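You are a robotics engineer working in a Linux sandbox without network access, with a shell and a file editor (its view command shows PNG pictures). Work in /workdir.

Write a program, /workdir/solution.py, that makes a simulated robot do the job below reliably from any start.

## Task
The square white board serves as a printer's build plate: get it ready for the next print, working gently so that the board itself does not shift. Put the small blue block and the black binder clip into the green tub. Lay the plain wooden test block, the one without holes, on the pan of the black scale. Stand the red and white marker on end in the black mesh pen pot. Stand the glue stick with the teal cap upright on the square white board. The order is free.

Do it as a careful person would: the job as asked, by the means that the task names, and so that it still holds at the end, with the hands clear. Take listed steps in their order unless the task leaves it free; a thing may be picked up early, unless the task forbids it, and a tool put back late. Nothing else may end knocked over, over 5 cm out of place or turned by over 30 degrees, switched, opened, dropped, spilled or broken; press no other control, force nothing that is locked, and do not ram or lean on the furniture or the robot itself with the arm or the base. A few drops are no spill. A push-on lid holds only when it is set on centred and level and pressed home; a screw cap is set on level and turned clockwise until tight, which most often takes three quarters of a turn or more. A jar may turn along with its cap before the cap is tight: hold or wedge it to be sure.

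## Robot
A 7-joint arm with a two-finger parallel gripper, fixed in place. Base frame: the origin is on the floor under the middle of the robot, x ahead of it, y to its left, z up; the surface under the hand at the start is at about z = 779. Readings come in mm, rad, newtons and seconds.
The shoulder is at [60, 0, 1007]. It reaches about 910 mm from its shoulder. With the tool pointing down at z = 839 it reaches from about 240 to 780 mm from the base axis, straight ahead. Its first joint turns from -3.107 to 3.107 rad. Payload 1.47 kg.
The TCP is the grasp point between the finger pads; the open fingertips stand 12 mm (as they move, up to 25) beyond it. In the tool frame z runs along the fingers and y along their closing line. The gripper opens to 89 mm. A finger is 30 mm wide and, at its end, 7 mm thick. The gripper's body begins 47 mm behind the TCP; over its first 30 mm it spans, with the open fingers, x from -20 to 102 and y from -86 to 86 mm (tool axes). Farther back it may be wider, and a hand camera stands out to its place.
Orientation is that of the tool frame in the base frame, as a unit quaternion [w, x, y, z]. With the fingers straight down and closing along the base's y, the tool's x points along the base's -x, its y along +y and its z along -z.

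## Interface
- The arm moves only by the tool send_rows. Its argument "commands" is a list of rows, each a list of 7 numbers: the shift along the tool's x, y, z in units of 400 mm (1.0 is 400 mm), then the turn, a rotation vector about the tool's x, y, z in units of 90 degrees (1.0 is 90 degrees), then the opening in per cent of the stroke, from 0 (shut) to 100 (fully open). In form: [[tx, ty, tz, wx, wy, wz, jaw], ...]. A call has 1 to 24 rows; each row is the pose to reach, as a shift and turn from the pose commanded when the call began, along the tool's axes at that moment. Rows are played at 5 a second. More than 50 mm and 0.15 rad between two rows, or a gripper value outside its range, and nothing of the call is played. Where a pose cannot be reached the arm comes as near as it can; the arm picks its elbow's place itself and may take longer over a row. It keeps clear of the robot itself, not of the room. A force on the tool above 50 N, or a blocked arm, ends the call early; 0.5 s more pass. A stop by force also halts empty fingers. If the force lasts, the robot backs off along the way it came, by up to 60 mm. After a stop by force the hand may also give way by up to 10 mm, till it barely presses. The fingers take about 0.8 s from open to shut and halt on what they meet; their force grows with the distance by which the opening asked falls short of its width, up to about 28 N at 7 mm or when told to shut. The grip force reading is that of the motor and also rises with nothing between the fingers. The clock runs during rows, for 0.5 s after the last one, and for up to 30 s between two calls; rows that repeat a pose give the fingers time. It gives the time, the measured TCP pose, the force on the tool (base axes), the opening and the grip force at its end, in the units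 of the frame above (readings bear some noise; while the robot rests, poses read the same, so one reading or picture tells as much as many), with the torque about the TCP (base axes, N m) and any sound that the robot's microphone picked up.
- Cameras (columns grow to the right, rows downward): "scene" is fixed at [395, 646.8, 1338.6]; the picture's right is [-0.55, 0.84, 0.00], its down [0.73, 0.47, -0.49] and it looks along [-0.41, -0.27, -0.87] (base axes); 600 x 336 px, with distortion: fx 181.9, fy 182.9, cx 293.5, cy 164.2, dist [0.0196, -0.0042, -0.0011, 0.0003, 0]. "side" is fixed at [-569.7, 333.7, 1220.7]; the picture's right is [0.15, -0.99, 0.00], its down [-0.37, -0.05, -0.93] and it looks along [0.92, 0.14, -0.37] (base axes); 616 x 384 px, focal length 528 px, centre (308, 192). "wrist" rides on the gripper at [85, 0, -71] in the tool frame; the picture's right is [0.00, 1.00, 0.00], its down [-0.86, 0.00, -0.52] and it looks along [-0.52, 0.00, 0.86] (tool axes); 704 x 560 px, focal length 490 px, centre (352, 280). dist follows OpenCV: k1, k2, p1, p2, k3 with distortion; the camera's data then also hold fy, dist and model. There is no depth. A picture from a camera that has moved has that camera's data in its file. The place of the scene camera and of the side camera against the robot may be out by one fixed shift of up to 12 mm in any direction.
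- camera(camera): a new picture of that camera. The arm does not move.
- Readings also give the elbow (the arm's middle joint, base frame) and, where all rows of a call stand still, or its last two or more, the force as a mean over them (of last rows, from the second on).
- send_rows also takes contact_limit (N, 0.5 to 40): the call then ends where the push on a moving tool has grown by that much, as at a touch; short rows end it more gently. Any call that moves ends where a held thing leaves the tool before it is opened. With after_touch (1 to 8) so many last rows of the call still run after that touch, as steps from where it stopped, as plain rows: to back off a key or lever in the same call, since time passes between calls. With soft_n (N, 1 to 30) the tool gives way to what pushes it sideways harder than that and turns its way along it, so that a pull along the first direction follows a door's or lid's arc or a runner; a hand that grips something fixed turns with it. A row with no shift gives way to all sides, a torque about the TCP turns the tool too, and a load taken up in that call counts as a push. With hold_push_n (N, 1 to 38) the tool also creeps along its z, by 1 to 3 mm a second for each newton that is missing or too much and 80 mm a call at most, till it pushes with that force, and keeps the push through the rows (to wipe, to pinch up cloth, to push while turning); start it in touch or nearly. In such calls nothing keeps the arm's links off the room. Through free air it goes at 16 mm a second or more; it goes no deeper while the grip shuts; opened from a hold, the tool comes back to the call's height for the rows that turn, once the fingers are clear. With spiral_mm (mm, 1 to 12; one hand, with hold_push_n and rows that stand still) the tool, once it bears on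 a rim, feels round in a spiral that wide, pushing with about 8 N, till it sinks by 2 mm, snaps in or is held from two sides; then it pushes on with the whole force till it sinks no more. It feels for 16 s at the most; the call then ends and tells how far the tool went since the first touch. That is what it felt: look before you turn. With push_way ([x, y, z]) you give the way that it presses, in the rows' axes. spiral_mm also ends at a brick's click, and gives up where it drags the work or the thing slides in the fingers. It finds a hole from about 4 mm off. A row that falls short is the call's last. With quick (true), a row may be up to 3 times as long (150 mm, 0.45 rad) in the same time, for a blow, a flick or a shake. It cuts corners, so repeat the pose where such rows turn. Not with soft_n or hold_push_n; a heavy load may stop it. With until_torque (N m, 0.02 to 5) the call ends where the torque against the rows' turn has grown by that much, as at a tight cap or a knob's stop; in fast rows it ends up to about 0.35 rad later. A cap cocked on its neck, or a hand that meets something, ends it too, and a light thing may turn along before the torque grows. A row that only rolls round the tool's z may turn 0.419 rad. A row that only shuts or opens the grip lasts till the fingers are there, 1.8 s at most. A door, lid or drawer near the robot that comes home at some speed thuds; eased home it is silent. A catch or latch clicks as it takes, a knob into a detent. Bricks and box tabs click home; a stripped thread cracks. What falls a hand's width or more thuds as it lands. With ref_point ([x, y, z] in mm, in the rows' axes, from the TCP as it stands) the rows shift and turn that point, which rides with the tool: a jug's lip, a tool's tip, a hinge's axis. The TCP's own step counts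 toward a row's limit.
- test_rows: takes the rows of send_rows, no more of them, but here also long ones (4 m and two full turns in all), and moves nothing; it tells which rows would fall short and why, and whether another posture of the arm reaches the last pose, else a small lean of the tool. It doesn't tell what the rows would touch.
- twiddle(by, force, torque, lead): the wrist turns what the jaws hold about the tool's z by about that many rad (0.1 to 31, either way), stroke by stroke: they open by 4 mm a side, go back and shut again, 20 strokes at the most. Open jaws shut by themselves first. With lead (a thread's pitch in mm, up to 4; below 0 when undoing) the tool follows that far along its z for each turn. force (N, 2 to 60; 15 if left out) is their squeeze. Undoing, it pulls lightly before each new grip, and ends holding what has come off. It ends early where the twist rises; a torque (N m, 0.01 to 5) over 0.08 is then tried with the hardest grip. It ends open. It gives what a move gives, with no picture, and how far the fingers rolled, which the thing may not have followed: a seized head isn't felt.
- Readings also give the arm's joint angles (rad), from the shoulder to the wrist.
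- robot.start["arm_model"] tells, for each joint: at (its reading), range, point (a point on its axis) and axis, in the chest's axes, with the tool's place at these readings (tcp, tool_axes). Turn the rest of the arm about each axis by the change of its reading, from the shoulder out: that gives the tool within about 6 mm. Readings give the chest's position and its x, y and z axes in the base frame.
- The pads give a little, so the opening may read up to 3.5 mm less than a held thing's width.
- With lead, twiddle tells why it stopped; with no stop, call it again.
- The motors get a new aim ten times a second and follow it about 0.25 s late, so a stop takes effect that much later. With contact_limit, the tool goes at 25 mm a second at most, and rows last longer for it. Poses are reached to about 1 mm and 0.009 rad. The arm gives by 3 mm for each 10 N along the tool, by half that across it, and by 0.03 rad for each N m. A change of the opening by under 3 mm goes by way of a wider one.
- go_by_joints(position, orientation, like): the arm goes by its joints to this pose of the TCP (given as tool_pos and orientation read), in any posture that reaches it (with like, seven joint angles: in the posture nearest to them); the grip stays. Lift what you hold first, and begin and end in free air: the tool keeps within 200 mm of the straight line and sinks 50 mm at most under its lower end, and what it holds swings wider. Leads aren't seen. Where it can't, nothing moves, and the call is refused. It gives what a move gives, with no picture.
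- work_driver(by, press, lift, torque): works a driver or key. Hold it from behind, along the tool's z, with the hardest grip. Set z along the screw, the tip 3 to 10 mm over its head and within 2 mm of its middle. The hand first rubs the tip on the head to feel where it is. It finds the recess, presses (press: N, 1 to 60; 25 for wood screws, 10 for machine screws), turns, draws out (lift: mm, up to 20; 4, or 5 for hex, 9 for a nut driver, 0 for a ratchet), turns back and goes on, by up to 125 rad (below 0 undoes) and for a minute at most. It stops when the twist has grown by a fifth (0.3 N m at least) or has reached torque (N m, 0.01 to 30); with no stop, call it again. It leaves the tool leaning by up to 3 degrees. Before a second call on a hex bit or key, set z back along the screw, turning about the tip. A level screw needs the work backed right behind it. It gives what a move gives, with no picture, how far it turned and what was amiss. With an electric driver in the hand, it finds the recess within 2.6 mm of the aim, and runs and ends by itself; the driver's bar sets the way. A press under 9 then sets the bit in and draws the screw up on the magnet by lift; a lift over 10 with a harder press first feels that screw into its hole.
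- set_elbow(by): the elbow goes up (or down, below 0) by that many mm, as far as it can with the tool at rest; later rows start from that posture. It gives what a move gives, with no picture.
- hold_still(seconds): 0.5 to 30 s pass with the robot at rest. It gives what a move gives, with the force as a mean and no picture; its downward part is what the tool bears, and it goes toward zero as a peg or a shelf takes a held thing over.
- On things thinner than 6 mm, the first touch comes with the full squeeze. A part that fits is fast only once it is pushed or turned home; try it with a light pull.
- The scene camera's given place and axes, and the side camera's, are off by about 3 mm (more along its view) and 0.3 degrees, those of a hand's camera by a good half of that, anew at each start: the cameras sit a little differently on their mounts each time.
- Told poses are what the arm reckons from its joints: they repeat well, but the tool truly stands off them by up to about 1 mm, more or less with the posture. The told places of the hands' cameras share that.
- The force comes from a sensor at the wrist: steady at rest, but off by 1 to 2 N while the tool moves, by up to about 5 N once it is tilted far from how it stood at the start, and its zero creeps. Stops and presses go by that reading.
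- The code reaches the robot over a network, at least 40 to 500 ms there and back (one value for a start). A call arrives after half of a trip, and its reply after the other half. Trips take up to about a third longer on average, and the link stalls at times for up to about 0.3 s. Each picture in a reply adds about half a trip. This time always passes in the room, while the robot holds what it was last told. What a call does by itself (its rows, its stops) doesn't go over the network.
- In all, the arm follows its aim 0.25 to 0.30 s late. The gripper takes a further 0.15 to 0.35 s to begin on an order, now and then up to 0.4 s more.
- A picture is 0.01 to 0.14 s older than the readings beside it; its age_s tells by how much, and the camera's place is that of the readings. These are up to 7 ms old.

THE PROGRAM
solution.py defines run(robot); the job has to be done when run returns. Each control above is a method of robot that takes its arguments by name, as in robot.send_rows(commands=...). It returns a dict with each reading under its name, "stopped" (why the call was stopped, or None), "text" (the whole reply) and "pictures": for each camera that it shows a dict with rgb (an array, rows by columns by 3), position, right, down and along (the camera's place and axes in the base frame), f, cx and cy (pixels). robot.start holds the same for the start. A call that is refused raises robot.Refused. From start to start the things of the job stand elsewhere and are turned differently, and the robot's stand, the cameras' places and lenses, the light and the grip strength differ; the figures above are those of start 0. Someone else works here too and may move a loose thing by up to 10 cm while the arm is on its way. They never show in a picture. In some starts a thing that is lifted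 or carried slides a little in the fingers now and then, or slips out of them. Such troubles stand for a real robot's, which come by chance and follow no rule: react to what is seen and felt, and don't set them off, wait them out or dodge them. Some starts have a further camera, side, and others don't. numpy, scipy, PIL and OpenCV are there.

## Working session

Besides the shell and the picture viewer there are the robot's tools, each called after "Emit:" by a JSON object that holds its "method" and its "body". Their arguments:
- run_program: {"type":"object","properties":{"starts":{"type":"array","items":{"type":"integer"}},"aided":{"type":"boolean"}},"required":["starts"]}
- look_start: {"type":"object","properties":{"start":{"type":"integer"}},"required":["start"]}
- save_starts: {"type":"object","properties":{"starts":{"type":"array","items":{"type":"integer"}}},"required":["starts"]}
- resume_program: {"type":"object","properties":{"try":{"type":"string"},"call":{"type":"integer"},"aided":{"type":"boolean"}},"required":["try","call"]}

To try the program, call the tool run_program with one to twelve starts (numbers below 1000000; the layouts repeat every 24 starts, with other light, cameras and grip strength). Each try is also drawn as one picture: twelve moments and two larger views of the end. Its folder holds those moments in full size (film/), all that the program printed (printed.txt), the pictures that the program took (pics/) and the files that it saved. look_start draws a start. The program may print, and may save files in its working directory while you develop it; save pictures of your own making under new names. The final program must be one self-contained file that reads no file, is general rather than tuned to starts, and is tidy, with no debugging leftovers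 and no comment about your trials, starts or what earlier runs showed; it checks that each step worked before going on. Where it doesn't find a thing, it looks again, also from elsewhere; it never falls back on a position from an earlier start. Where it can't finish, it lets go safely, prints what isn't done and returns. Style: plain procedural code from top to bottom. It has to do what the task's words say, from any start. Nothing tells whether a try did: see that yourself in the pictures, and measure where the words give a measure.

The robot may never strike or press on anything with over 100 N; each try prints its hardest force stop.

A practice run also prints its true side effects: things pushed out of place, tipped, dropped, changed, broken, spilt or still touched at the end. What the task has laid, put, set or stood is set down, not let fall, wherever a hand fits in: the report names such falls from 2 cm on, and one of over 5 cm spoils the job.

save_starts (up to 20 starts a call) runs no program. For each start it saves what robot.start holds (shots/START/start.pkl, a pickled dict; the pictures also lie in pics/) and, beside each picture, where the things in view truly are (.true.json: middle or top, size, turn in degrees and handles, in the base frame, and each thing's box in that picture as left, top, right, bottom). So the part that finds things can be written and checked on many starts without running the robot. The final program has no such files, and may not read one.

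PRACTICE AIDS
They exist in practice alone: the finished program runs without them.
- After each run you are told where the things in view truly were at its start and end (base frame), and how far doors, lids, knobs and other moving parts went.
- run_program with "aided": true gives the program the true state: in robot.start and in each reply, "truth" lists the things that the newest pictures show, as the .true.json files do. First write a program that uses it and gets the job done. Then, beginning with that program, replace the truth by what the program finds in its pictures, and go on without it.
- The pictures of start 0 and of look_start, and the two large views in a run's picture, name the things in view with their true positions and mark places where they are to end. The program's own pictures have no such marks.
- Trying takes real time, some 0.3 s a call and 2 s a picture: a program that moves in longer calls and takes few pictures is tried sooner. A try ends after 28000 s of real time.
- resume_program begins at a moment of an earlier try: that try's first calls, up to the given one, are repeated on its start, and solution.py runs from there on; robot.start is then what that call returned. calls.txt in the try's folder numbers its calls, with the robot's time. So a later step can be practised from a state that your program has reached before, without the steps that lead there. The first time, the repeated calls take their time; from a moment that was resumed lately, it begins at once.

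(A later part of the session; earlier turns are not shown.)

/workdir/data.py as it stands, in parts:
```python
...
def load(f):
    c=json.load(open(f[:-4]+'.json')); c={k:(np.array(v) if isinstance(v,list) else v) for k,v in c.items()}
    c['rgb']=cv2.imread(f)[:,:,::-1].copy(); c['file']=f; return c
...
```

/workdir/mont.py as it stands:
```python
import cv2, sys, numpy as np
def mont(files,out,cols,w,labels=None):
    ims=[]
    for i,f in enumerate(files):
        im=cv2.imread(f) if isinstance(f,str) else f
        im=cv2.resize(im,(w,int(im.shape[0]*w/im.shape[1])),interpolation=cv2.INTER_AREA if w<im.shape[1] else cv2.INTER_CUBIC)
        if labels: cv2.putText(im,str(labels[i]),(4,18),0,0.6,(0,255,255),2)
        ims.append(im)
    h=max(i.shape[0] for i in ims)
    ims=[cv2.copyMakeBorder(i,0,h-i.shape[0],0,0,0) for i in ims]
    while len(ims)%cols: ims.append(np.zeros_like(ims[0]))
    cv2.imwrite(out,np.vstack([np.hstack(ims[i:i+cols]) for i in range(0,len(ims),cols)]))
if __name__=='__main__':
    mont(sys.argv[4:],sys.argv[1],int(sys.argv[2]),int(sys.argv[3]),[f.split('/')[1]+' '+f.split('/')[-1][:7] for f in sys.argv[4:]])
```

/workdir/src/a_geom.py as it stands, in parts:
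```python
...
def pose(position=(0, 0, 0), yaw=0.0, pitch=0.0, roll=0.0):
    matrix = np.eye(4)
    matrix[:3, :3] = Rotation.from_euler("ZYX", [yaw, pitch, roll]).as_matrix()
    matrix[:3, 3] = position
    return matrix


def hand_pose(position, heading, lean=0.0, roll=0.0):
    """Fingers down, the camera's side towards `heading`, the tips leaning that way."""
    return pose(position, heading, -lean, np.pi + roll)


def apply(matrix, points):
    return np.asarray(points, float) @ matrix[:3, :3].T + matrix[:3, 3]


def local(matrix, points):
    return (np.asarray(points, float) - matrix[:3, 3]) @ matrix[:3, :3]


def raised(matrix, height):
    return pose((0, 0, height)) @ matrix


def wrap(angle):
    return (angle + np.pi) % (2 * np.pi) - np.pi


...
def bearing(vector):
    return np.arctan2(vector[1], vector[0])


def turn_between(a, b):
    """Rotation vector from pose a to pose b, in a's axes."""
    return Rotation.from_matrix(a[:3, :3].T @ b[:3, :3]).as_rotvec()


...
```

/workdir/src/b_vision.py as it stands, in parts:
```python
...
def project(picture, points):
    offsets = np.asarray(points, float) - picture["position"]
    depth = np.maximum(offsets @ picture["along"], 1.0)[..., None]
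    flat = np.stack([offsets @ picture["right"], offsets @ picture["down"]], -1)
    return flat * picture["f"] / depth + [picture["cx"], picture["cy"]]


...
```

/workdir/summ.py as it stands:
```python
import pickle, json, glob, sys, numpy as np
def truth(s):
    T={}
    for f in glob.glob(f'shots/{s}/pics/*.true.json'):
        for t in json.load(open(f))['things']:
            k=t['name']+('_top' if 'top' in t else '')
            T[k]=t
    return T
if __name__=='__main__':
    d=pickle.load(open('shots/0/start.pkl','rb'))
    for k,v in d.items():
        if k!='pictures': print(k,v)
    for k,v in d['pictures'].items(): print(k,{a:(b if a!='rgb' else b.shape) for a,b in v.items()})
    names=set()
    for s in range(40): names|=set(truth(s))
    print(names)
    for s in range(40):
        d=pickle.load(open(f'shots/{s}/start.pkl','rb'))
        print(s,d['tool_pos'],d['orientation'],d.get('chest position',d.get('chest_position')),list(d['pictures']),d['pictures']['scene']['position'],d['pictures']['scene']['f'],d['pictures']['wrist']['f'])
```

```bash
cd /workdir; cat > src/c_arm.py <<'E'

# ------------------------------------------------------------ arm and hand

STROKE = 89.0
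JOINT_LOW = np.array([-2.6, -1.5, -1.3, 0.35, -2.7, -1.25, -2.85])
JOINT_HIGH = np.array([2.6, 1.9, 1.3, 2.48, 2.7, 2.3, 2.85])
CLUTTER_Z = DESK_Z + 50                     # low things that the program doesn't map end here


def forward(job, joints):
    """The tool's pose and each joint's point and axis at these joint angles."""
    arm = job["arm"]
    turns = Rotation.from_rotvec(arm["axis"] * (joints - arm["at"])[:, None]).as_matrix()
    axes, origin = np.eye(3), job["chest"]
    points, spins = [], []
    for point, axis, turn in zip(arm["point"], arm["axis"], turns):
        points.append(origin + axes @ point)
        spins.append(axes @ axis)
        axes = axes @ turn
        origin = points[-1] - axes @ point
    tool = np.eye(4)
    tool[:3, :3], tool[:3, 3] = axes @ arm["tool_axes"].T, origin + axes @ arm["tcp"]
    return tool, np.array(points), np.array(spins)


def solve_joints(job, target, joints=None):
    """An elbow-up posture, well within the joints' ranges, that reaches the target, or None."""
    if np.linalg.norm(apply(target, (0, 0, -247)) - SHOULDER) > 725:
        return None
    if joints is None:
        azimuth = bearing(target[:3, 3] - SHOULDER)
        twist = wrap(azimuth - bearing(target[:, 1]) - np.pi / 2)
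        joints = np.array([azimuth, 0.1, 0, 1.3, 0, 1.2, twist])
    for _ in range(40):
        joints = np.clip(joints, JOINT_LOW, JOINT_HIGH)
        tool, points, spins = forward(job, joints)
        error = np.r_[(target[:3, 3] - tool[:3, 3]) / 300, tool[:3, :3] @ turn_between(tool, target)]
        if np.linalg.norm(error) < 0.002:
            return joints
        ease = np.where((joints > JOINT_LOW) & (joints < JOINT_HIGH), [1, 1, 0.3, 1, 1, 1, 1], 0.05)
        jacobian = np.vstack([np.cross(spins, tool[:3, 3] - points).T / 300, spins.T]) * ease
        step = ease * (jacobian.T @ np.linalg.solve(jacobian @ jacobian.T + 1e-3 * np.eye(6), error))
        joints = joints + step * min(1, 0.4 / np.abs(step).max())
    return None


def fingertip(opening):
    """How far the tips stand beyond the TCP: the fingers swing on 55 mm links."""
    return np.sqrt(55 ** 2 - (opening / 2 - 9) ** 2) - 30


def finger_boxes(opening):
    """(low corner, high corner) of boxes in the tool frame; the first two are the tips."""
    tip, inner = fingertip(opening), opening / 2
    boxes = []
    for half, thick, back, front in ((15, 7, tip - 22, tip), (16, 13, tip - 50, tip - 22), (19, 40, -60, tip - 50)):
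        boxes += [((-half, inner, back), (half, inner + thick, front)),
                  ((-half, -inner - thick, back), (half, -inner, front))]
    return boxes


BODY_BOXES = [((-20, -86, -77), (102, 86, -47)), ((-42, -62, -290), (42, 62, -77)), ((42, -30, -150), (115, 30, -77))]


def corners(boxes):
    return np.array([corner for low, high in boxes for corner in itertools.product(*zip(low, high))])


def obstacles(job, but):
    """Points on all mapped things but one."""
    clouds = [apply(at, SHAPES[name]) for name, at in job["things"].items() if name != but]
    return np.vstack(clouds + [np.zeros((1, 3))])


def box_gap(points, boxes):
    low, high = np.array(boxes, float).transpose(1, 0, 2)[:, :, None]
    return np.linalg.norm(np.maximum(np.maximum(low - points, points - high), 0), axis=2).min()


def clearance(points, tool, opening, held=None):
    """The gap between these points and the hand with what it holds, (name, pose in the hand)."""
    gap = box_gap(local(tool, points), finger_boxes(opening) + BODY_BOXES)
    if held:
        name, hold = held
        gap = min(gap, box_gap(local(tool @ hold, points), [(SHAPES[name].min(0), SHAPES[name].max(0))]))
    return gap


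def workable(job, tool, height, points):
    """Whether the arm can go straight down to this pose from that height, its wrist clear."""
    joints = solve_joints(job, raised(tool, height))
    if joints is not None:
        joints = solve_joints(job, tool, joints)
    if joints is None:
        return False
    wrist = forward(job, joints)[1][5]
    return (wrist[2] > CLUTTER_Z + 30 and np.linalg.norm(points - wrist, axis=1).min() > 110
            and np.linalg.norm((wrist - SHOULDER)[:2]) > 200)


def note(job, reply):
    w, x, y, z = reply["orientation"]
    job["tool"] = pose(reply["tool_pos"])
    job["tool"][:3, :3] = Rotation.from_quat([x, y, z, w]).as_matrix()
    job["joints"] = np.array(reply["joint angles"])
    job["opening"] = reply["opening"]
    job["stopped"] = reply["stopped"]


def rows_for(job, path):
    tool, jaw = job["tool"], 100 * min(job["jaw"] / STROKE, 1)
    return [np.r_[local(tool, at[:3, 3]) / 400, turn_between(tool, at) / (np.pi / 2), jaw].tolist() for at in path]


def in_reach(job, path):
    spaced = [path[int(i)] for i in np.linspace(len(path) - 1, 0, min(len(path), 24))[::-1]]
    return "would fall short" not in job["robot"].test_rows(commands=rows_for(job, spaced))["text"]


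def follow(job, path, **limits):
    """Play the poses as rows; False if something stopped the arm."""
    for first in range(0, len(path), 24):
        note(job, job["robot"].send_rows(commands=rows_for(job, path[first:first + 24]), **limits))
        if job["stopped"]:
            return False
    return True


def line(start, end, step):
    shift, turn = end[:3, 3] - start[:3, 3], turn_between(start, end)
    count = 1 + int(max(np.linalg.norm(shift) / step, np.linalg.norm(turn) / 0.1))
    path = []
    for share in np.arange(1, count + 1) / count:
        at = pose(start[:3, 3] + share * shift)
        at[:3, :3] = start[:3, :3] @ Rotation.from_rotvec(share * turn).as_matrix()
        path.append(at)
    return path


def go_straight(job, target, step=20.0, **limits):
    return follow(job, line(job["tool"], target, step), **limits)


def arrived(job, target):
    return (np.linalg.norm(job["tool"][:3, 3] - target[:3, 3]) < 10
            and np.linalg.norm(turn_between(job["tool"], target)) < 0.05)


def arc(job, goal, lift):
    """Poses from here to the posture `goal`, eased, with the shoulder raised on the way."""
    count = 6
    while True:
        path = []
        for share in np.arange(count + 1) / count:
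            joints = job["joints"] + (goal - job["joints"]) * share ** 2 * (3 - 2 * share)
            joints[1] -= lift * np.sin(np.pi * share)
            path.append(forward(job, joints)[0])
        stride = max(max(np.linalg.norm(b[:3, 3] - a[:3, 3]) / 42, np.linalg.norm(turn_between(a, b)) / 0.125)
                     for a, b in zip(path, path[1:]))
        if stride < 1:
            return path
        count = int(count * stride) + 1


def travel(job, target):
    """Go through free air to the target, over whatever stands in between."""
    goal = solve_joints(job, target)
    if goal is None:
        return False
    held = job["held"]
    points = obstacles(job, held and held[0])
    hull = corners(finger_boxes(job["opening"]) + BODY_BOXES)
    if held:
        hull = np.vstack([hull, apply(held[1], SHAPES[held[0]])])
    for lift in (0, 0.08, 0.16, 0.28, 0.42):
        path = arc(job, goal, lift)
        gaps = [min(clearance(points, at, job["opening"], held), apply(at, hull)[:, 2].min() - CLUTTER_Z)
                for at in path]
        if min(gaps) > min(30, gaps[0], gaps[-1]) - 3:
            break
    path = path[1:-1] + [target]
    if in_reach(job, path) and not follow(job, path):
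        return False
    if not arrived(job, target) or np.abs(job["joints"] - goal).max() > 0.6:
        x, y, z, w = Rotation.from_matrix(target[:3, :3]).as_quat().tolist()
        try:
            note(job, job["robot"].go_by_joints(
                position=target[:3, 3].tolist(), orientation=[w, x, y, z], like=goal.tolist()))
        except job["robot"].Refused:
            pass
    return arrived(job, target)


def set_jaw(job, opening):
    job["jaw"] = opening
    follow(job, [job["tool"]] * 2)


def touch_down(job, target, beyond):
    """Sink to the target and up to `beyond` past it, till something is touched.

    Gives the height over the target at which the hand came to rest.
    """
    near = raised(target, 8)
    follow(job, line(job["tool"], near, 25) + line(near, raised(target, -6), 2), contact_limit=3.5)
    if not job["stopped"] and beyond > 6:
        go_straight(job, raised(target, -beyond), 2, contact_limit=3.5)
    return job["tool"][2, 3] - target[2, 3]

E
cat > src/d_task.py <<'E'

# ---------------------------------------------------------------- planning

HOMES = {"block": "tub", "clip": "tub", "wood": "scale", "marker": "pot", "glue": None}
WIDTHS = {"block": 17.0, "clip": 32.0, "wood": 42.0, "marker": 19.0, "glue": 25.0}
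HOVER = 75.0


def low_grasp(spot, level, heading, lean, roll, width):
    """The pads' lowest part over the spot, their lowest corner just off the level."""
    tool = hand_pose((0, 0, 0), heading, lean, roll)
    pad = apply(tool, (-9 * np.sin(2 * lean), 0, fingertip(width) - 7))
    lowest = apply(tool, corners(finger_boxes(width)[:2]))[:, 2].min()
    tool[:3, 3] = [spot[0] - pad[0], spot[1] - pad[1], level + 1.5 - lowest]
    return tool


def foot_level(name, at):
    return apply(at, SHAPES[name])[:, 2].min()


def grasps(name, at):
    """Ways to take the thing: (cost, the tool's pose, the thing's pose in the hand)."""
    level, width, ways = foot_level(name, at), WIDTHS[name], []
    outward = bearing(at[:3, 3] - SHOULDER)
    if name in LYING and at[2, 2] > 0.7:
        top = SHAPES[name][:, 2].max()
        for turn, lean in itertools.product(np.arange(-150, 151, 15), (0, 10, 20, 30, 38, 46)):
            tool = hand_pose(apply(at, (0, 0, top - 26)), outward + turn * DEG, lean * DEG) @ pose((0, 0, -10))
            ways.append((lean + abs(turn) / 10, tool, np.linalg.inv(tool) @ at))
        return ways
    if name in LYING:
        top, yaw = SHAPES[name][:, 2].max(), bearing(at[:, 2])
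        choices = [(0, (0, 0, top - 22), yaw, -15), (20, (0, 0, top - 22), yaw, -5)]
        if name == "marker":
            choices += [(60, (0, 0, 22), yaw + np.pi, -15), (80, (0, 0, 22), yaw, 45)]
    else:
        yaw = bearing(at[:, 0])
        shift = 0.45 if name == "wood" else 0
        choices = [(abs(lean) + 3 * abs(wrap(yaw + flip - outward)), (-shift * lean * np.cos(flip), 0, 0), yaw + flip, lean)
                   for flip in (0, np.pi) for lean in (-10, 0, 10, 18, 25, 31, 37, 43)]
    for (cost, spot, heading, lean), roll in itertools.product(choices, (0, -5, 5, -10, 10)):
        spot = apply(at, spot)
        tool = low_grasp(spot, level, heading, lean * DEG, roll * DEG, width)
        square = low_grasp(spot, level, heading, lean * DEG, 0, width)
        ways.append((cost + 5 * abs(roll), tool, np.linalg.inv(square) @ at))
    return ways


def goals(job, name, hold):
    """Poses in which the thing, held like this, may be left at its home."""
    turns = np.arange(24) * 15 * DEG
    home = job["things"].get(HOMES[name])
    if name == "block":
        return [home @ pose((x, y, TUB_FLOOR), yaw) for x in (-20, 20) for y in (-7, 0, 7) for yaw in turns[6::12]]
    if name == "clip":
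        return [home @ pose((x, 0, TUB_FLOOR), yaw) @ pose((-14, 0, 0)) for x in (-12, 12) for yaw in turns[6::12]]
    if name == "wood":
        return [home @ pose((0, 18, PAN_TOP), yaw) for yaw in turns]
    if name == "marker":
        cap_up = local(hold, (0, 0, 0))[2] > 67
        end = UPRIGHT if cap_up else pose((0, 0, 135), roll=np.pi)
        return [home @ pose((0, 0, POT_FLOOR), yaw) @ end for yaw in turns]
    spots = [(x, y, 0) for x in (-70, 70) for y in (-70, 70)]
    spot = min(spots, key=lambda s: np.linalg.norm(apply(job["board"], s) - job["things"]["glue"][:3, 3]))
    return [job["board"] @ pose(spot, yaw) for yaw in turns]


def approach_height(name):
    return 125.0 if name == "marker" else HOVER


def plan_release(job, name, hold):
    """The best reachable pose of the tool for letting go at the thing's home, or None."""
    points = obstacles(job, name)
    around = obstacles({"things": {k: v for k, v in job["things"].items() if k != "scale"}}, name)
    ways = []
    for goal in goals(job, name, hold):
        tool = goal @ np.linalg.inv(hold)
        gap = clearance(around, tool, WIDTHS[name] + 10, (name, hold))
        twist = wrap(bearing(tool[:, 1]) + np.pi / 2 - bearing(tool[:3, 3] - SHOULDER))
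        if gap > 0:
            ways.append((abs(twist) - min(gap, 12), tool))
    for _, tool in sorted(ways, key=lambda way: way[0]):
        if workable(job, tool, approach_height(name), points):
            return tool
    return None


def plan_grasp(job, name):
    """The best grasp that has room and that can be let go of at the home, or None."""
    points, ways = obstacles(job, name), []
    for cost, tool, hold in grasps(name, job["things"][name]):
        gap = clearance(points, tool, WIDTHS[name] + 20)
        ways.append((cost + 15 * max(0, 8 - gap), tool, hold))
    for cost, tool, hold in sorted(ways, key=lambda way: way[0]):
        if workable(job, tool, HOVER, points) and plan_release(job, name, hold) is not None:
            LOG(name, 'cost', cost)
            return tool, hold
    return None


def view_pose(spot, distance):
    outward = spot - SHOULDER
    lean = CAMERA_LEAN + DEG * np.interp(np.hypot(*outward[:2]), [250, 500, 750, 900], [-35, 0, 0, 15])
    along = np.array([-np.sin(CAMERA_LEAN), 0, np.cos(CAMERA_LEAN)])
    return hand_pose(spot, bearing(outward), lean) @ pose(-CAMERA - distance * along)


def snap(job):
    r = job["robot"].camera(camera="wrist")
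    TRUTH(job, r)


def run(robot):
    job = {"robot": robot, "arm": {k: np.array(v) for k, v in robot.start["arm_model"].items()},
           "chest": np.array(robot.start["chest position"]), "things": {}, "held": None, "jaw": STROKE}
    note(job, robot.start)
    TRUTH(job, robot.start)
    for name in ("block", "clip", "wood", "marker", "glue"):
      for attempt in range(2):
        LOG('=====', name)
        job["jaw"] = STROKE
        travel(job, view_pose(apply(job["things"][name], SHAPES[name].mean(0)), 300))
        snap(job)
        for k in range(2):
            was = job["things"][name]
            plan = plan_grasp(job, name)
            if plan is None:
                break
            tool, hold = plan
            travel(job, raised(tool, HOVER))
            snap(job)
            if np.abs(was - job["things"][name]).max() < 3:
                break
            LOG('MOVED')
        if plan is None:
            print('no plan', name)
            break
        job["jaw"] = WIDTHS[name] + 20
        go_straight(job, raised(tool, 45))
        if name == "glue" and job["things"][name][2, 2] > .7:
            go_straight(job, tool, 25, contact_limit=3.5)
        else:
            LOG('touch', touch_down(job, tool, 12))
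            go_straight(job, raised(job["tool"], 1.5 + fingertip(WIDTHS[name]) - fingertip(job["jaw"])))
        snap(job)
        set_jaw(job, 0)
        job["held"] = name, hold
        snap(job)
        ok = go_straight(job, raised(tool, HOVER))
        snap(job)
        for k in range(2):
            release = plan_release(job, name, hold)
            ok = ok and release is not None and travel(job, raised(release, approach_height(name)))
            snap(job)
        if ok:
            LOG('set down', touch_down(job, release, 20))
            snap(job)
            set_jaw(job, job["opening"] + 12)
            snap(job)
            go_straight(job, raised(job["tool"], HOVER))
        job["held"] = None
        job["jaw"] = STROKE
        snap(job)
        travel(job, view_pose(apply(job["things"][name], SHAPES[name].mean(0)), 300))
        snap(job)
        if ok:
            break
E
cat > src/z_harness.py <<'E'


# ---- practice harness
import json as _json, time as _time
_N = {'small block eraser': 'block', 'binder clip': 'clip', 'wooden stop block': 'wood', 'marker pen': 'marker', 'glue stick': 'glue',
      'pen pot': 'pot', 'small parts tub': 'tub', 'kitchen scale pan': 'scale', 'square work board': 'board'}
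_lines = []; _calls = []; _last = {}
def LOG(*a):
    _lines.append(' '.join(str(np.round(x, 2)) if isinstance(x, (float, np.ndarray, np.floating)) else str(x) for x in a))
def TRUTH(job, r):
    for t in r['truth']:
        n = _N.get(t['name'])
        if not n: continue
        c = t.get('centre', t.get('top')); a = t['yaw'] * DEG
        z = t['foot_top_z'][0] if 'foot_top_z' in t else c[2] - (4 if n == 'pot' else 18)
        P = pose((c[0], c[1], z), a)
        if n == 'clip': P = P @ pose((0, -16, 0), np.pi / 2)
        if n == 'scale': P = P @ pose((0, -18, 0))
        if n in LYING and t['foot_top_z'][1] - z < 40: P = P @ LYING[n]
        if n == 'board': job['board'] = raised(P, 6)
        else: job['things'][n] = P
class _Spy:
    def __init__(s, robot):
        s.r = robot; s.start = robot.start; s.Refused = robot.Refused; s.n = 0; s.rec('start', {}, robot.start)
    def rec(s, name, kw, r):
        e = {k: v for k, v in r.items() if k not in ('pictures', 'text', 'arm_model', 'truth')}
        e['call'] = name; e['n'] = s.n
        e['truth'] = {_N[t['name']]: t for t in r.get('truth', []) if t['name'] in _N and (t['name'] != 'pen pot' or 'top' in t)}
        _calls.append(e)
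        if 'tool_pos' in r:
            LOG(f"  #{s.n} {name} {len(kw.get('commands', []))} t{r['clock']} {r['tool_pos']} o{r['opening']} F{r['contact_force']} q{np.round(r['joint angles'], 1).tolist()}", (r['stopped'] or '')[:90], [l for l in r['text'].split('\n') if 'sound' in l or 'hear' in l] or '')
        elif name == 'test_rows':
            if 'every' not in r['text']: LOG(f"  #{s.n} test", r['text'][:300])
        else: LOG(f"  #{s.n} {name} pic{sum(c['call'] == 'camera' for c in _calls)}")
        for k, t in e['truth'].items():
            v = np.array([*t.get('centre', t.get('top')), t['yaw'], t.get('tilt', 0)])
            if k not in _last or np.abs(v - _last[k]).max() > 1.5:
                _last[k] = v; LOG('      true', k, v.astype(int).tolist())
    def __getattr__(s, name):
        def call(**kw):
            try: r = getattr(s.r, name)(**kw)
            except s.Refused as e:
                LOG('  REFUSED', name, str(e)[:200]); raise
            s.n += 1; s.rec(name, kw, r); return r
        return call
_run = run
def run(robot):
    t0 = _time.process_time()
    try: _run(_Spy(robot))
    finally:
        LOG('cpu', _time.process_time() - t0)
        open('log.txt', 'w').write('\n'.join(_lines) + '\n'); _json.dump(_calls, open('calls.json', 'w'), default=lambda o: np.asarray(o).tolist())
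E
cat src/{a_geom,b_vision,c_arm,d_task,z_harness}.py > solution.py
cat > plantest.py <<'E'
exec(open('solution.py').read())
import pickle,time
from summ import truth
for s in range(24):
    st=pickle.load(open(f'shots/{s}/start.pkl','rb'))
    job={"arm": {k: np.array(v) for k, v in st["arm_model"].items()},"chest": np.array(st["chest position"]), "things": {}, "held": None, "jaw": STROKE}
    note(job,st); TRUTH(job,{'truth':list(truth(s).values())}); out=[]; t0=time.time()
    for name in ("block", "clip", "wood", "marker", "glue"):
        p=plan_grasp(job,name)
        if p is None: out.append(name+' NONE'); continue
        rel=plan_release(job,name,p[1])
        d=lambda T:f"{np.degrees(np.arcsin(T[2,0])):.0f}/{np.degrees(np.arcsin(T[2,1])):.0f}/{np.degrees(wrap(bearing(T[:,1])+np.pi/2-bearing(T[:3,3]-SHOULDER))):.0f} g{min(99,clearance(obstacles(job,name),T,WIDTHS[name]+(20 if T is p[0] else 10))):.0f}"
        out.append(f"{name[0]} {d(p[0])}>{d(rel)}"+('DOWN' if (rel@p[1])[2,2]<0 else ''))
        job['things'][name]=rel@p[1]
    print(s,' | '.join(out).replace('-0/','0/'),round(time.time()-t0,1))
E
python3 plantest.py
```

```text
0 b 0/0/59 g68>0/0/65 g4 | clip NONE | w 25/0/69 g69>25/0/-6 g44 | m -5/0/-20 g67>85/0/54 g4 | g 10/0/0 g99>10/0/-7 g99 1.0
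1 b 0/0/-88 g78>0/0/86 g4 | clip NONE | w 18/-10/-84 g84>18/0/1 g47 | m -15/0/-112 g34>75/0/-30 g5 | g 20/0/0 g99>20/0/-0 g49 0.7
2 b 0/0/62 g75>0/0/-27 g4 | clip NONE | w 18/0/72 g84>18/0/-5 g46 | m -15/0/177 g7>75/0/72 g5 | g 0/0/0 g99>0/0/-5 g86 0.8
3 b 0/0/59 g53>0/0/-3 g4 | clip NONE | w 25/0/69 g73>25/0/-6 g44 | m -5/0/163 g99>85/0/-7 g4 | g 0/0/-15 g13>0/0/4 g63 0.7
4 b 0/0/62 g48>0/0/53 g4 | clip NONE | w 31/0/71 g70>31/0/-4 g42 | m -15/-5/-150 g9>75/0/-37 g5 | g 10/0/0 g85>10/0/-4 g39 0.7
5 b 0/0/66 g33>0/0/-85 g4 | clip NONE | w 25/0/75 g59>25/0/-2 g44 | m -5/0/31 g66>85/0/-69 g4 | g 20/0/0 g99>20/0/3 g99 0.7
6 b 0/0/82 g20>0/0/83 g4 | clip NONE | w 25/9/83 g57>25/0/-6 g46 | m -15/0/-161 g21>75/0/-20 g5 | g 0/0/0 g24>0/0/-7 g93 0.6
7 b 0/0/59 g63>0/0/81 g4 | clip NONE | w 25/0/69 g66>25/0/-6 g44 | m -15/0/44 g99>75/0/69 g5 | g 20/0/135 g18>20/0/-5 g45 1.1
8 b 0/0/59 g39>0/0/-49 g4 | clip NONE | w 25/0/69 g58>25/0/-6 g44 | m -15/0/156 g37>75/0/77 g5DOWN | g 20/0/0 g99>20/0/6 g99 0.8
9 b 0/0/62 g10>0/0/-43 g4 | clip NONE | w 18/0/72 g62>18/0/-5 g46 | m -15/0/96 g45>75/0/57 g5DOWN | g 0/0/0 g99>0/0/2 g99 0.8
10 b 0/0/62 g78>0/0/71 g4 | clip NONE | w 18/0/72 g81>18/0/-5 g46 | m -15/0/28 g99>75/0/-84 g5 | g 20/0/0 g99>20/0/-2 g99 0.8
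11 b 0/0/59 g8>0/0/34 g4 | clip NONE | w 25/0/69 g52>25/0/-6 g44 | m -15/0/15 g76>75/0/5 g5 | g 20/0/0 g38>20/0/-6 g83 0.7
12 b 0/0/55 g40>0/0/50 g4 | clip NONE | w 18/0/66 g86>18/0/5 g47 | m -15/0/20 g69>75/0/99 g5 | g 0/0/0 g99>0/0/7 g99 0.9
13 b 0/0/66 g78>0/0/-3 g4 | clip NONE | w 25/0/75 g96>25/0/-2 g44 | m -15/0/167 g33>75/0/-73 g5 | g 0/0/0 g18>0/0/-3 g42 0.7
14 b 0/0/62 g64>0/0/54 g4 | clip NONE | w 31/0/71 g61>31/0/-4 g42 | m -15/0/138 g39>75/0/-4 g5DOWN | g 10/0/0 g34>10/0/-5 g74 0.6
15 b 0/0/62 g78>0/0/16 g4 | clip NONE | w 18/0/72 g99>18/0/-5 g46 | m -5/0/-151 g18>85/0/-85 g4 | g 0/0/0 g99>0/0/-5 g99 0.8
16 b 0/0/65 g24>0/0/-45 g4 | clip NONE | w 25/0/74 g35>25/0/-3 g44 | m -15/0/-151 g73>75/0/-72 g5 | g 0/0/0 g79>0/0/-2 g99 0.7
17 b 0/0/66 g34>0/0/-87 g4 | clip NONE | w 25/0/75 g14>25/0/-2 g44 | m -15/0/-36 g57>75/0/58 g5 | g 20/0/0 g99>20/0/2 g99 0.6
18 b 0/0/55 g45>0/0/67 g4 | clip NONE | w 18/0/66 g99>18/0/5 g47 | m -15/0/2 g30>75/0/69 g5DOWN | g 0/0/0 g60>0/0/-33 g41 0.7
19 b 0/0/62 g67>0/0/-55 g4 | clip NONE | w 18/0/72 g65>18/0/-5 g46 | m -15/0/76 g84>75/0/52 g5DOWN | g 0/0/0 g50>0/0/0 g99 0.7
20 b 0/0/65 g14>0/0/-55 g4 | clip NONE | w 25/0/74 g45>25/0/-3 g44 | m -5/0/-16 g51>85/0/-85 g4 | g 0/0/0 g99>0/0/2 g99 0.7
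21 b 0/0/59 g33>0/0/68 g4 | clip NONE | w 25/0/69 g54>25/0/-6 g44 | m -15/0/132 g60>75/0/-65 g5 | g 0/0/0 g13>0/0/6 g53 0.7
22 b 0/0/62 g52>0/0/-51 g4 | clip NONE | w 31/0/71 g65>31/0/-4 g42 | m -15/0/18 g25>75/0/35 g5 | glue NONE 0.6
23 b 0/0/62 g45>0/0/60 g4 | clip NONE | w 31/0/71 g58>31/0/-4 g42 | m -15/0/-4 g33>75/0/67 g5 | glue NONE 1.2
```

```bash
cd /workdir; ls runs/003_start0/film | tr '\n' ' '; python3 - <<'E'
exec(open('solution.py').read())
import pickle
from mont import mont
ims=[]
for s in (4,7,1,10):
    st=pickle.load(open(f'shots/{s}/start.pkl','rb')); job={}; note(job,st); c=st['pictures']['side']
    u,v=project(c,job['tool'][:3,3]).astype(int); im=cv2.copyMakeBorder(c['rgb'][:,:,::-1].copy(),200,200,200,200,0)[v+200-120:v+200+30,u+200-75:u+200+75]
    im=cv2.resize((255*(im/255)**.5).astype(np.uint8),None,fx=3,fy=3,interpolation=cv2.INTER_CUBIC)
    for b in finger_boxes(89)+BODY_BOXES:
        p=(project(c,apply(job['tool'],corners([b])))-[u-75,v-120])*3
        cv2.polylines(im,[cv2.convexHull(p.astype(np.int32))],True,(0,255,0),1)
    ims.append(im)
mont(ims,'v/a.jpg',4,450)
E
```

```text
00_0s.png 01_5s.png 02_5s.png 03_12s.png 04_19s.png 05_19s.png 06_26s.png 07_26s.png 08_33s.png 09_40s.png 10_40s.png 11_42s.png 
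```

View /workdir/v/a.jpg

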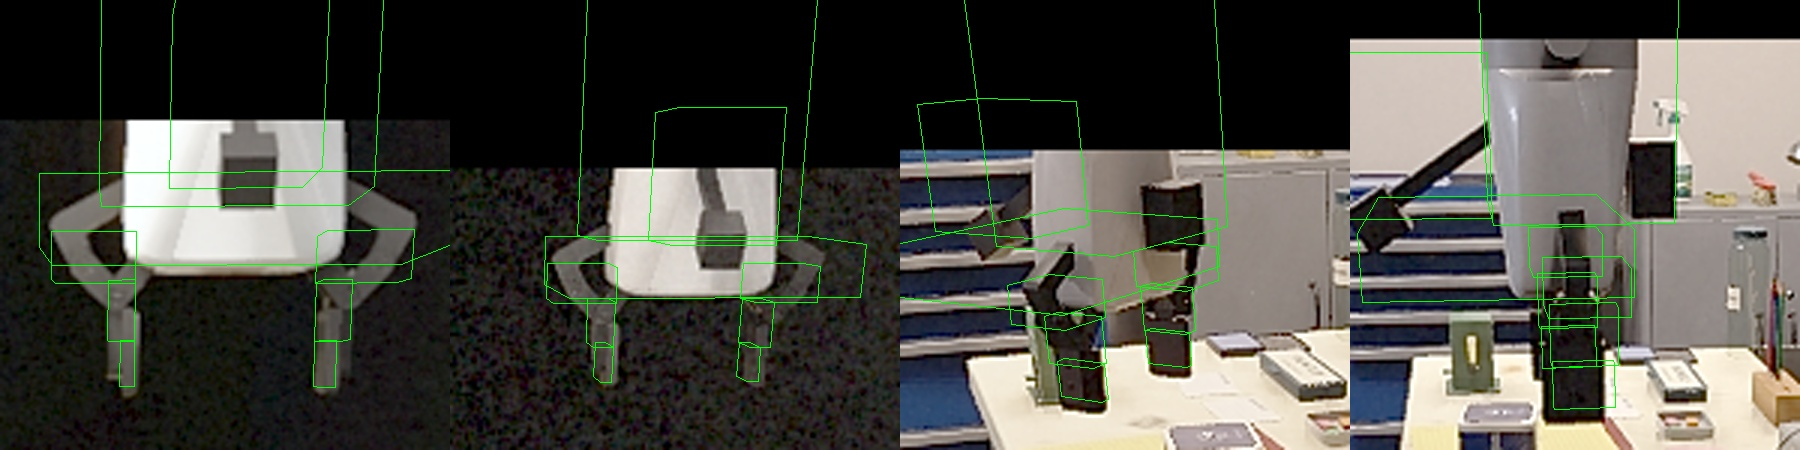

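```bash
cd /workdir; python3 - <<'E'
import re
def sub(f,a,b):
    s=open(f).read(); assert a in s,a; open(f,'w').write(s.replace(a,b))
sub('src/c_arm.py','''    for half, thick, back, front in ((15, 7, tip - 22, tip), (16, 13, tip - 50, tip - 22), (19, 40, -60, tip - 50)):
        boxes += [((-half, inner, back), (half, inner + thick, front)),
                  ((-half, -inner - thick, back), (half, -inner, front))]''','''    for half, thick, front, back in ((15, 7, 0, 22), (16, 13, 22, 40), (16, 22, 40, 50), (18, 32, 50, 60), (18, 42, 60, 90)):
        boxes += [((-half, inner, tip - back), (half, inner + thick, tip - front)),
                  ((-half, -inner - thick, tip - back), (half, -inner, tip - front))]''')
sub('src/c_arm.py','''BODY_BOXES = [((-20, -86, -77), (102, 86, -47)), ((-42, -62, -290), (42, 62, -77)), ((42, -30, -150), (115, 30, -77))]''','''BODY_BOXES = [((-20, -86, -77), (102, 86, -47)), ((-42, -58, -290), (42, 58, -77)), ((-64, -22, -130), (105, 22, -77))]''')
sub('src/c_arm.py','''[(SHAPES[name].min(0), SHAPES[name].max(0))]))''','''bounds(name)))''')
sub('src/c_arm.py','''def clearance(''','''def bounds(name):
    parts = np.split(SHAPES[name], [np.argmax(SHAPES[name][:, 0] > 11)]) if name == "clip" else [SHAPES[name]]
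    return [(part.min(0), part.max(0)) for part in parts]


def clearance(''')
sub('src/d_task.py','''    if name == "block":
        return [home @ pose((x, y, TUB_FLOOR), yaw) for x in (-20, 20) for y in (-7, 0, 7) for yaw in turns[6::12]]
''','''    if name == "block":
        return [home @ pose((x, y, TUB_FLOOR), yaw) for x in (-27, -16, 16, 27) for y in (-10, 0, 10) for yaw in turns[::2]]
''')
sub('src/d_task.py','for x in (-12, 12)','for x in (-8, 8)')
sub('src/d_task.py','top - 22','top - 19')
sub('src/d_task.py','(0, 0, 22)','(0, 0, 19)')
sub('src/d_task.py','("block", "clip", "wood"','("clip", "block", "wood"')
sub('plantest.py','("block", "clip", "wood"','("clip", "block", "wood"')
E
cat src/{a_geom,b_vision,c_arm,d_task,z_harness}.py > solution.py; python3 plantest.py | cut -d'|' -f1,2,5 | sed -n '1,3p;10p;23,24p'; python3 plantest.py | grep -c NONE
```

```text
0 c 0/5/-18 g8>0/0/67 g4 | b 0/0/59 g68>0/0/-23 g4 | g 10/0/0 g99>10/0/-7 g99 1.0
1 c 0/0/39 g55>0/0/88 g4 | b 0/0/-88 g78>0/0/-3 g4 | g 20/0/0 g99>20/0/-0 g99 0.7
2 c 0/0/-16 g7>0/0/-28 g4 | b 0/0/62 g75>0/0/58 g4 | g 0/0/0 g99>0/0/-5 g99 0.8
9 c 0/0/20 g18>0/0/-46 g4 | b 0/0/62 g62>0/0/43 g4 | g 0/0/0 g99>0/0/2 g99 0.7
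22 c 0/0/-21 g30>0/0/-53 g4 | b 0/0/62 g52>0/0/36 g4 | g 38/0/0 g99>38/0/3 g78 0.7
23 c 0/0/-43 g19>0/0/63 g4 | b 0/0/62 g45>0/0/-27 g4 | g 10/0/0 g99>10/0/7 g99 0.7
0
```

Emit:
{"method": "run_program", "body": {"starts": [0,1,8,22], "aided": true}}

```text
start 0: the program ran to its end; ended at 201 s after 146 calls; force stops 0; side effects: none; picture: runs/005_start0/film.png
truly, at the start (base frame, mm): small block eraser middle [198.0, 537.0, 789.0], turned -45.0 degrees; small parts tub middle [15.0, 655.0, 787.0], turned -110.0 degrees; binder clip middle [341.0, 411.0, 793.0], turned -52.0 degrees; wooden stop block middle [332.0, 629.0, 793.0], turned -45.0 degrees; kitchen scale pan top [182.0, 805.0, 778.0], turned -45.0 degrees; marker pen middle [401.0, 532.0, 794.0], turned 36.0 degrees; pen pot top [413.0, 306.0, 783.0], turned 168.0 degrees; glue stick middle [617.0, 485.0, 827.0], turned 158.0 degrees; square work board middle [327.0, 538.0, 782.0], turned -44.0 degrees; steel ruler middle [158.0, 412.0, 780.0], turned -44.0 degrees; sticky note middle [319.0, 529.0, 785.0], turned -39.0 degrees; kitchen scale tare button middle [148.0, 692.0, 779.0], slid to -0.0 (shut 0.0, open 2.0); pen pot middle [413.0, 306.0, 828.0], turned 168.0 degrees; kitchen scale middle [169.0, 792.0, 769.0], turned -45.0 degrees
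truly, at the end (base frame, mm): small block eraser middle [26.0, 681.0, 768.0], turned -110.0 degrees; small parts tub middle [16.0, 656.0, 787.0], turned -111.0 degrees; binder clip middle [12.0, 649.0, 772.0], turned 70.0 degrees; wooden stop block middle [183.0, 807.0, 786.0], turned -105.0 degrees; kitchen scale pan top [182.0, 805.0, 778.0], turned -45.0 degrees; marker pen middle [414.0, 306.0, 850.0], turned 95.0 degrees; pen pot top [413.0, 306.0, 783.0], turned 168.0 degrees; glue stick middle [427.0, 540.0, 833.0], turned 174.0 degrees; square work board middle [327.0, 538.0, 782.0], turned -44.0 degrees; sticky note middle [319.0, 529.0, 785.0], turned -39.0 degrees; unsharpened pencil middle [543.0, 655.0, 820.0], turned -126.0 degrees; unsharpened pencil middle [521.0, 682.0, 820.0], turned -126.0 degrees; pen pot middle [413.0, 306.0, 828.0], turned 168.0 degrees; unsharpened pencil middle [496.0, 702.0, 820.0], turned -126.0 degrees; unsharpened pencil middle [474.0, 724.0, 820.0], turned -126.0 degrees; unsharpened pencil middle [449.0, 742.0, 820.0], turned -126.0 degrees
truly, parts that move: kitchen scale tare button slides from 0 (shut) to 2 (open) mm: -0 at the start, -0 to -0 on the way, -0 at the end; bin handle turns from 0 (shut) to 150 (open) degrees: -0 at the start, -0 to -0 on the way, -0 at the end

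start 1: the program ran to its end; ended at 185 s after 147 calls; force stops 0; side effects: none; picture: runs/005_start1/film.png
truly, at the start (base frame, mm): small block eraser middle [481.0, 396.0, 789.0], turned -45.0 degrees; small parts tub middle [238.0, 476.0, 787.0], turned -114.0 degrees; binder clip middle [634.0, 236.0, 793.0], turned -30.0 degrees; wooden stop block middle [615.0, 488.0, 793.0], turned -45.0 degrees; kitchen scale pan top [465.0, 663.0, 778.0], turned -45.0 degrees; marker pen middle [694.0, 357.0, 794.0], turned -86.0 degrees; pen pot top [615.0, 24.0, 783.0], turned 124.0 degrees; glue stick middle [816.0, 160.0, 827.0], turned -135.0 degrees; square work board middle [610.0, 397.0, 782.0], turned -44.0 degrees; steel ruler middle [441.0, 270.0, 780.0], turned -44.0 degrees; small barrel plug middle [161.0, 566.0, 781.0], turned 39.0 degrees; electric pencil sharpener middle [128.0, 611.0, 840.0], turned -51.0 degrees; shavings bin middle [110.0, 610.0, 859.0], turned -51.0 degrees; kitchen scale tare button middle [430.0, 551.0, 779.0], slid to -0.0 (shut 0.0, open 2.0); sticky note middle [602.0, 388.0, 785.0], turned -39.0 degrees
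truly, at the end (base frame, mm): small block eraser middle [250.0, 500.0, 768.0], turned 66.0 degrees; small parts tub middle [238.0, 476.0, 787.0], turned -114.0 degrees; binder clip middle [233.0, 470.0, 772.0], turned 66.0 degrees; wooden stop block middle [465.0, 663.0, 786.0], turned 58.0 degrees; kitchen scale pan top [465.0, 663.0, 778.0], turned -45.0 degrees; marker pen middle [616.0, 22.0, 850.0], turned -22.0 degrees; pen pot top [615.0, 24.0, 783.0], turned 124.0 degrees; glue stick middle [612.0, 298.0, 833.0], turned -120.0 degrees; square work board middle [610.0, 397.0, 782.0], turned -44.0 degrees; sticky note middle [602.0, 388.0, 785.0], turned -39.0 degrees; steel ruler middle [441.0, 270.0, 780.0], turned -44.0 degrees; pen pot middle [615.0, 24.0, 828.0], turned 124.0 degrees; unsharpened pencil middle [826.0, 513.0, 820.0], turned -126.0 degrees; kitchen scale tare button middle [430.0, 551.0, 779.0], slid to -0.0 (shut 0.0, open 2.0); unsharpened pencil middle [804.0, 540.0, 820.0], turned -126.0 degrees; unsharpened pencil middle [779.0, 561.0, 820.0], turned -126.0 degrees
truly, parts that move: kitchen scale tare button slides from 0 (shut) to 2 (open) mm: -0 at the start, -0 to -0 on the way, -0 at the end; bin handle turns from 0 (shut) to 150 (open) degrees: -0 at the start, -0 to -0 on the way, -0 at the end; clamp lever turns from -3 (shut) to 75 (open) degrees: -3 at the start, -3 to -3 on the way, -3 at the end

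start 8: the program ran to its end; ended at 202 s after 151 calls; force stops 0; side effects: none; picture: runs/005_start8/film.png
truly, at the start (base frame, mm): small block eraser middle [198.0, 537.0, 789.0], turned -45.0 degrees; small parts tub middle [14.0, 669.0, 787.0], turned -47.0 degrees; binder clip middle [272.0, 497.0, 793.0], turned -138.0 degrees; wooden stop block middle [332.0, 629.0, 793.0], turned -45.0 degrees; kitchen scale pan top [182.0, 805.0, 778.0], turned -45.0 degrees; marker pen middle [413.0, 492.0, 794.0], turned 32.0 degrees; pen pot top [306.0, 257.0, 783.0], turned -60.0 degrees; glue stick middle [588.0, 532.0, 827.0], turned -121.0 degrees; square work board middle [327.0, 538.0, 782.0], turned -44.0 degrees; steel ruler middle [158.0, 412.0, 780.0], turned -44.0 degrees; pen pot middle [306.0, 257.0, 828.0], turned -60.0 degrees; kitchen scale tare button middle [148.0, 692.0, 779.0], slid to -0.0 (shut 0.0, open 2.0); sticky note middle [319.0, 529.0, 785.0], turned -39.0 degrees; small barrel plug middle [-122.0, 708.0, 781.0], turned 39.0 degrees; electric pencil sharpener middle [-154.0, 752.0, 840.0], turned -51.0 degrees
truly, at the end (base frame, mm): small block eraser middle [-5.0, 689.0, 768.0], turned -47.0 degrees; small parts tub middle [14.0, 670.0, 787.0], turned -47.0 degrees; binder clip middle [17.0, 662.0, 772.0], turned 133.0 degrees; wooden stop block middle [180.0, 805.0, 786.0], turned -105.0 degrees; kitchen scale pan top [182.0, 805.0, 778.0], turned -45.0 degrees; marker pen middle [306.0, 256.0, 850.0], turned 118.0 degrees; pen pot top [306.0, 257.0, 783.0], turned -60.0 degrees; glue stick middle [425.0, 540.0, 833.0], turned -105.0 degrees; square work board middle [327.0, 538.0, 782.0],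 turned -44.0 degrees; sticky note middle [319.0, 529.0, 785.0], turned -39.0 degrees; unsharpened pencil middle [543.0, 655.0, 820.0], turned -126.0 degrees; unsharpened pencil middle [521.0, 682.0, 820.0], turned -126.0 degrees; unsharpened pencil middle [496.0, 702.0, 820.0], turned -126.0 degrees; unsharpened pencil middle [474.0, 724.0, 820.0], turned -126.0 degrees; unsharpened pencil middle [449.0, 742.0, 820.0], turned -126.0 degrees; pencil tray middle [454.0, 733.0, 802.0], turned -44.0 degrees
truly, parts that move: kitchen scale tare button slides from 0 (shut) to 2 (open) mm: -0 at the start, -0 to -0 on the way, -0 at the end

start 22: the program ran to its end; ended at 207 s after 170 calls; force stops 0; side effects: none; picture: runs/005_start22/film.png
truly, at the start (base frame, mm): small block eraser middle [233.0, 573.0, 789.0], turned -45.0 degrees; small parts tub middle [62.0, 672.0, 787.0], turned -53.0 degrees; binder clip middle [475.0, 573.0, 793.0], turned -56.0 degrees; wooden stop block middle [367.0, 665.0, 793.0], turned -45.0 degrees; kitchen scale pan top [217.0, 840.0, 778.0], turned -45.0 degrees; marker pen middle [406.0, 474.0, 794.0], turned 73.0 degrees; pen pot top [479.0, 354.0, 783.0], turned -91.0 degrees; glue stick middle [720.0, 522.0, 827.0], turned 71.0 degrees; square work board middle [362.0, 573.0, 782.0], turned -44.0 degrees; steel ruler middle [194.0, 447.0, 780.0], turned -44.0 degrees; sticky note middle [355.0, 564.0, 785.0], turned -39.0 degrees; pen pot middle [479.0, 354.0, 828.0], turned -91.0 degrees
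truly, at the end (base frame, mm): small block eraser middle [46.0, 693.0, 768.0], turned -53.0 degrees; small parts tub middle [62.0, 672.0, 787.0], turned -53.0 degrees; binder clip middle [69.0, 667.0, 772.0], turned -53.0 degrees; wooden stop block middle [217.0, 840.0, 786.0], turned -105.0 degrees; kitchen scale pan top [217.0, 840.0, 778.0], turned -45.0 degrees; marker pen middle [482.0, 362.0, 850.0], turned 75.0 degrees; pen pot top [479.0, 355.0, 783.0], turned -91.0 degrees; glue stick middle [462.0, 574.0, 833.0], turned 106.0 degrees; square work board middle [362.0, 573.0, 782.0], turned -44.0 degrees; sticky note middle [355.0, 564.0, 785.0], turned -39.0 degrees; pen pot middle [479.0, 355.0, 828.0], turned -91.0 degrees; unsharpened pencil middle [578.0, 690.0, 820.0], turned -126.0 degrees; unsharpened pencil middle [556.0, 717.0, 820.0], turned -126.0 degrees; unsharpened pencil middle [532.0, 737.0, 820.0], turned -126.0 degrees; unsharpened pencil middle [509.0, 759.0, 820.0], turned -126.0 degrees; unsharpened pencil middle [484.0, 778.0, 820.0], turned -126.0 degrees
truly, parts that move: kitchen scale tare button slides from 0 (shut) to 2 (open) mm: -0 at the start, -0 to -0 on the way, -0 at the end; sharpener rotor turns from 0 (shut) to 360 (open) degrees: -0 at the start, -0 to -0 on the way, -0 at the end
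```

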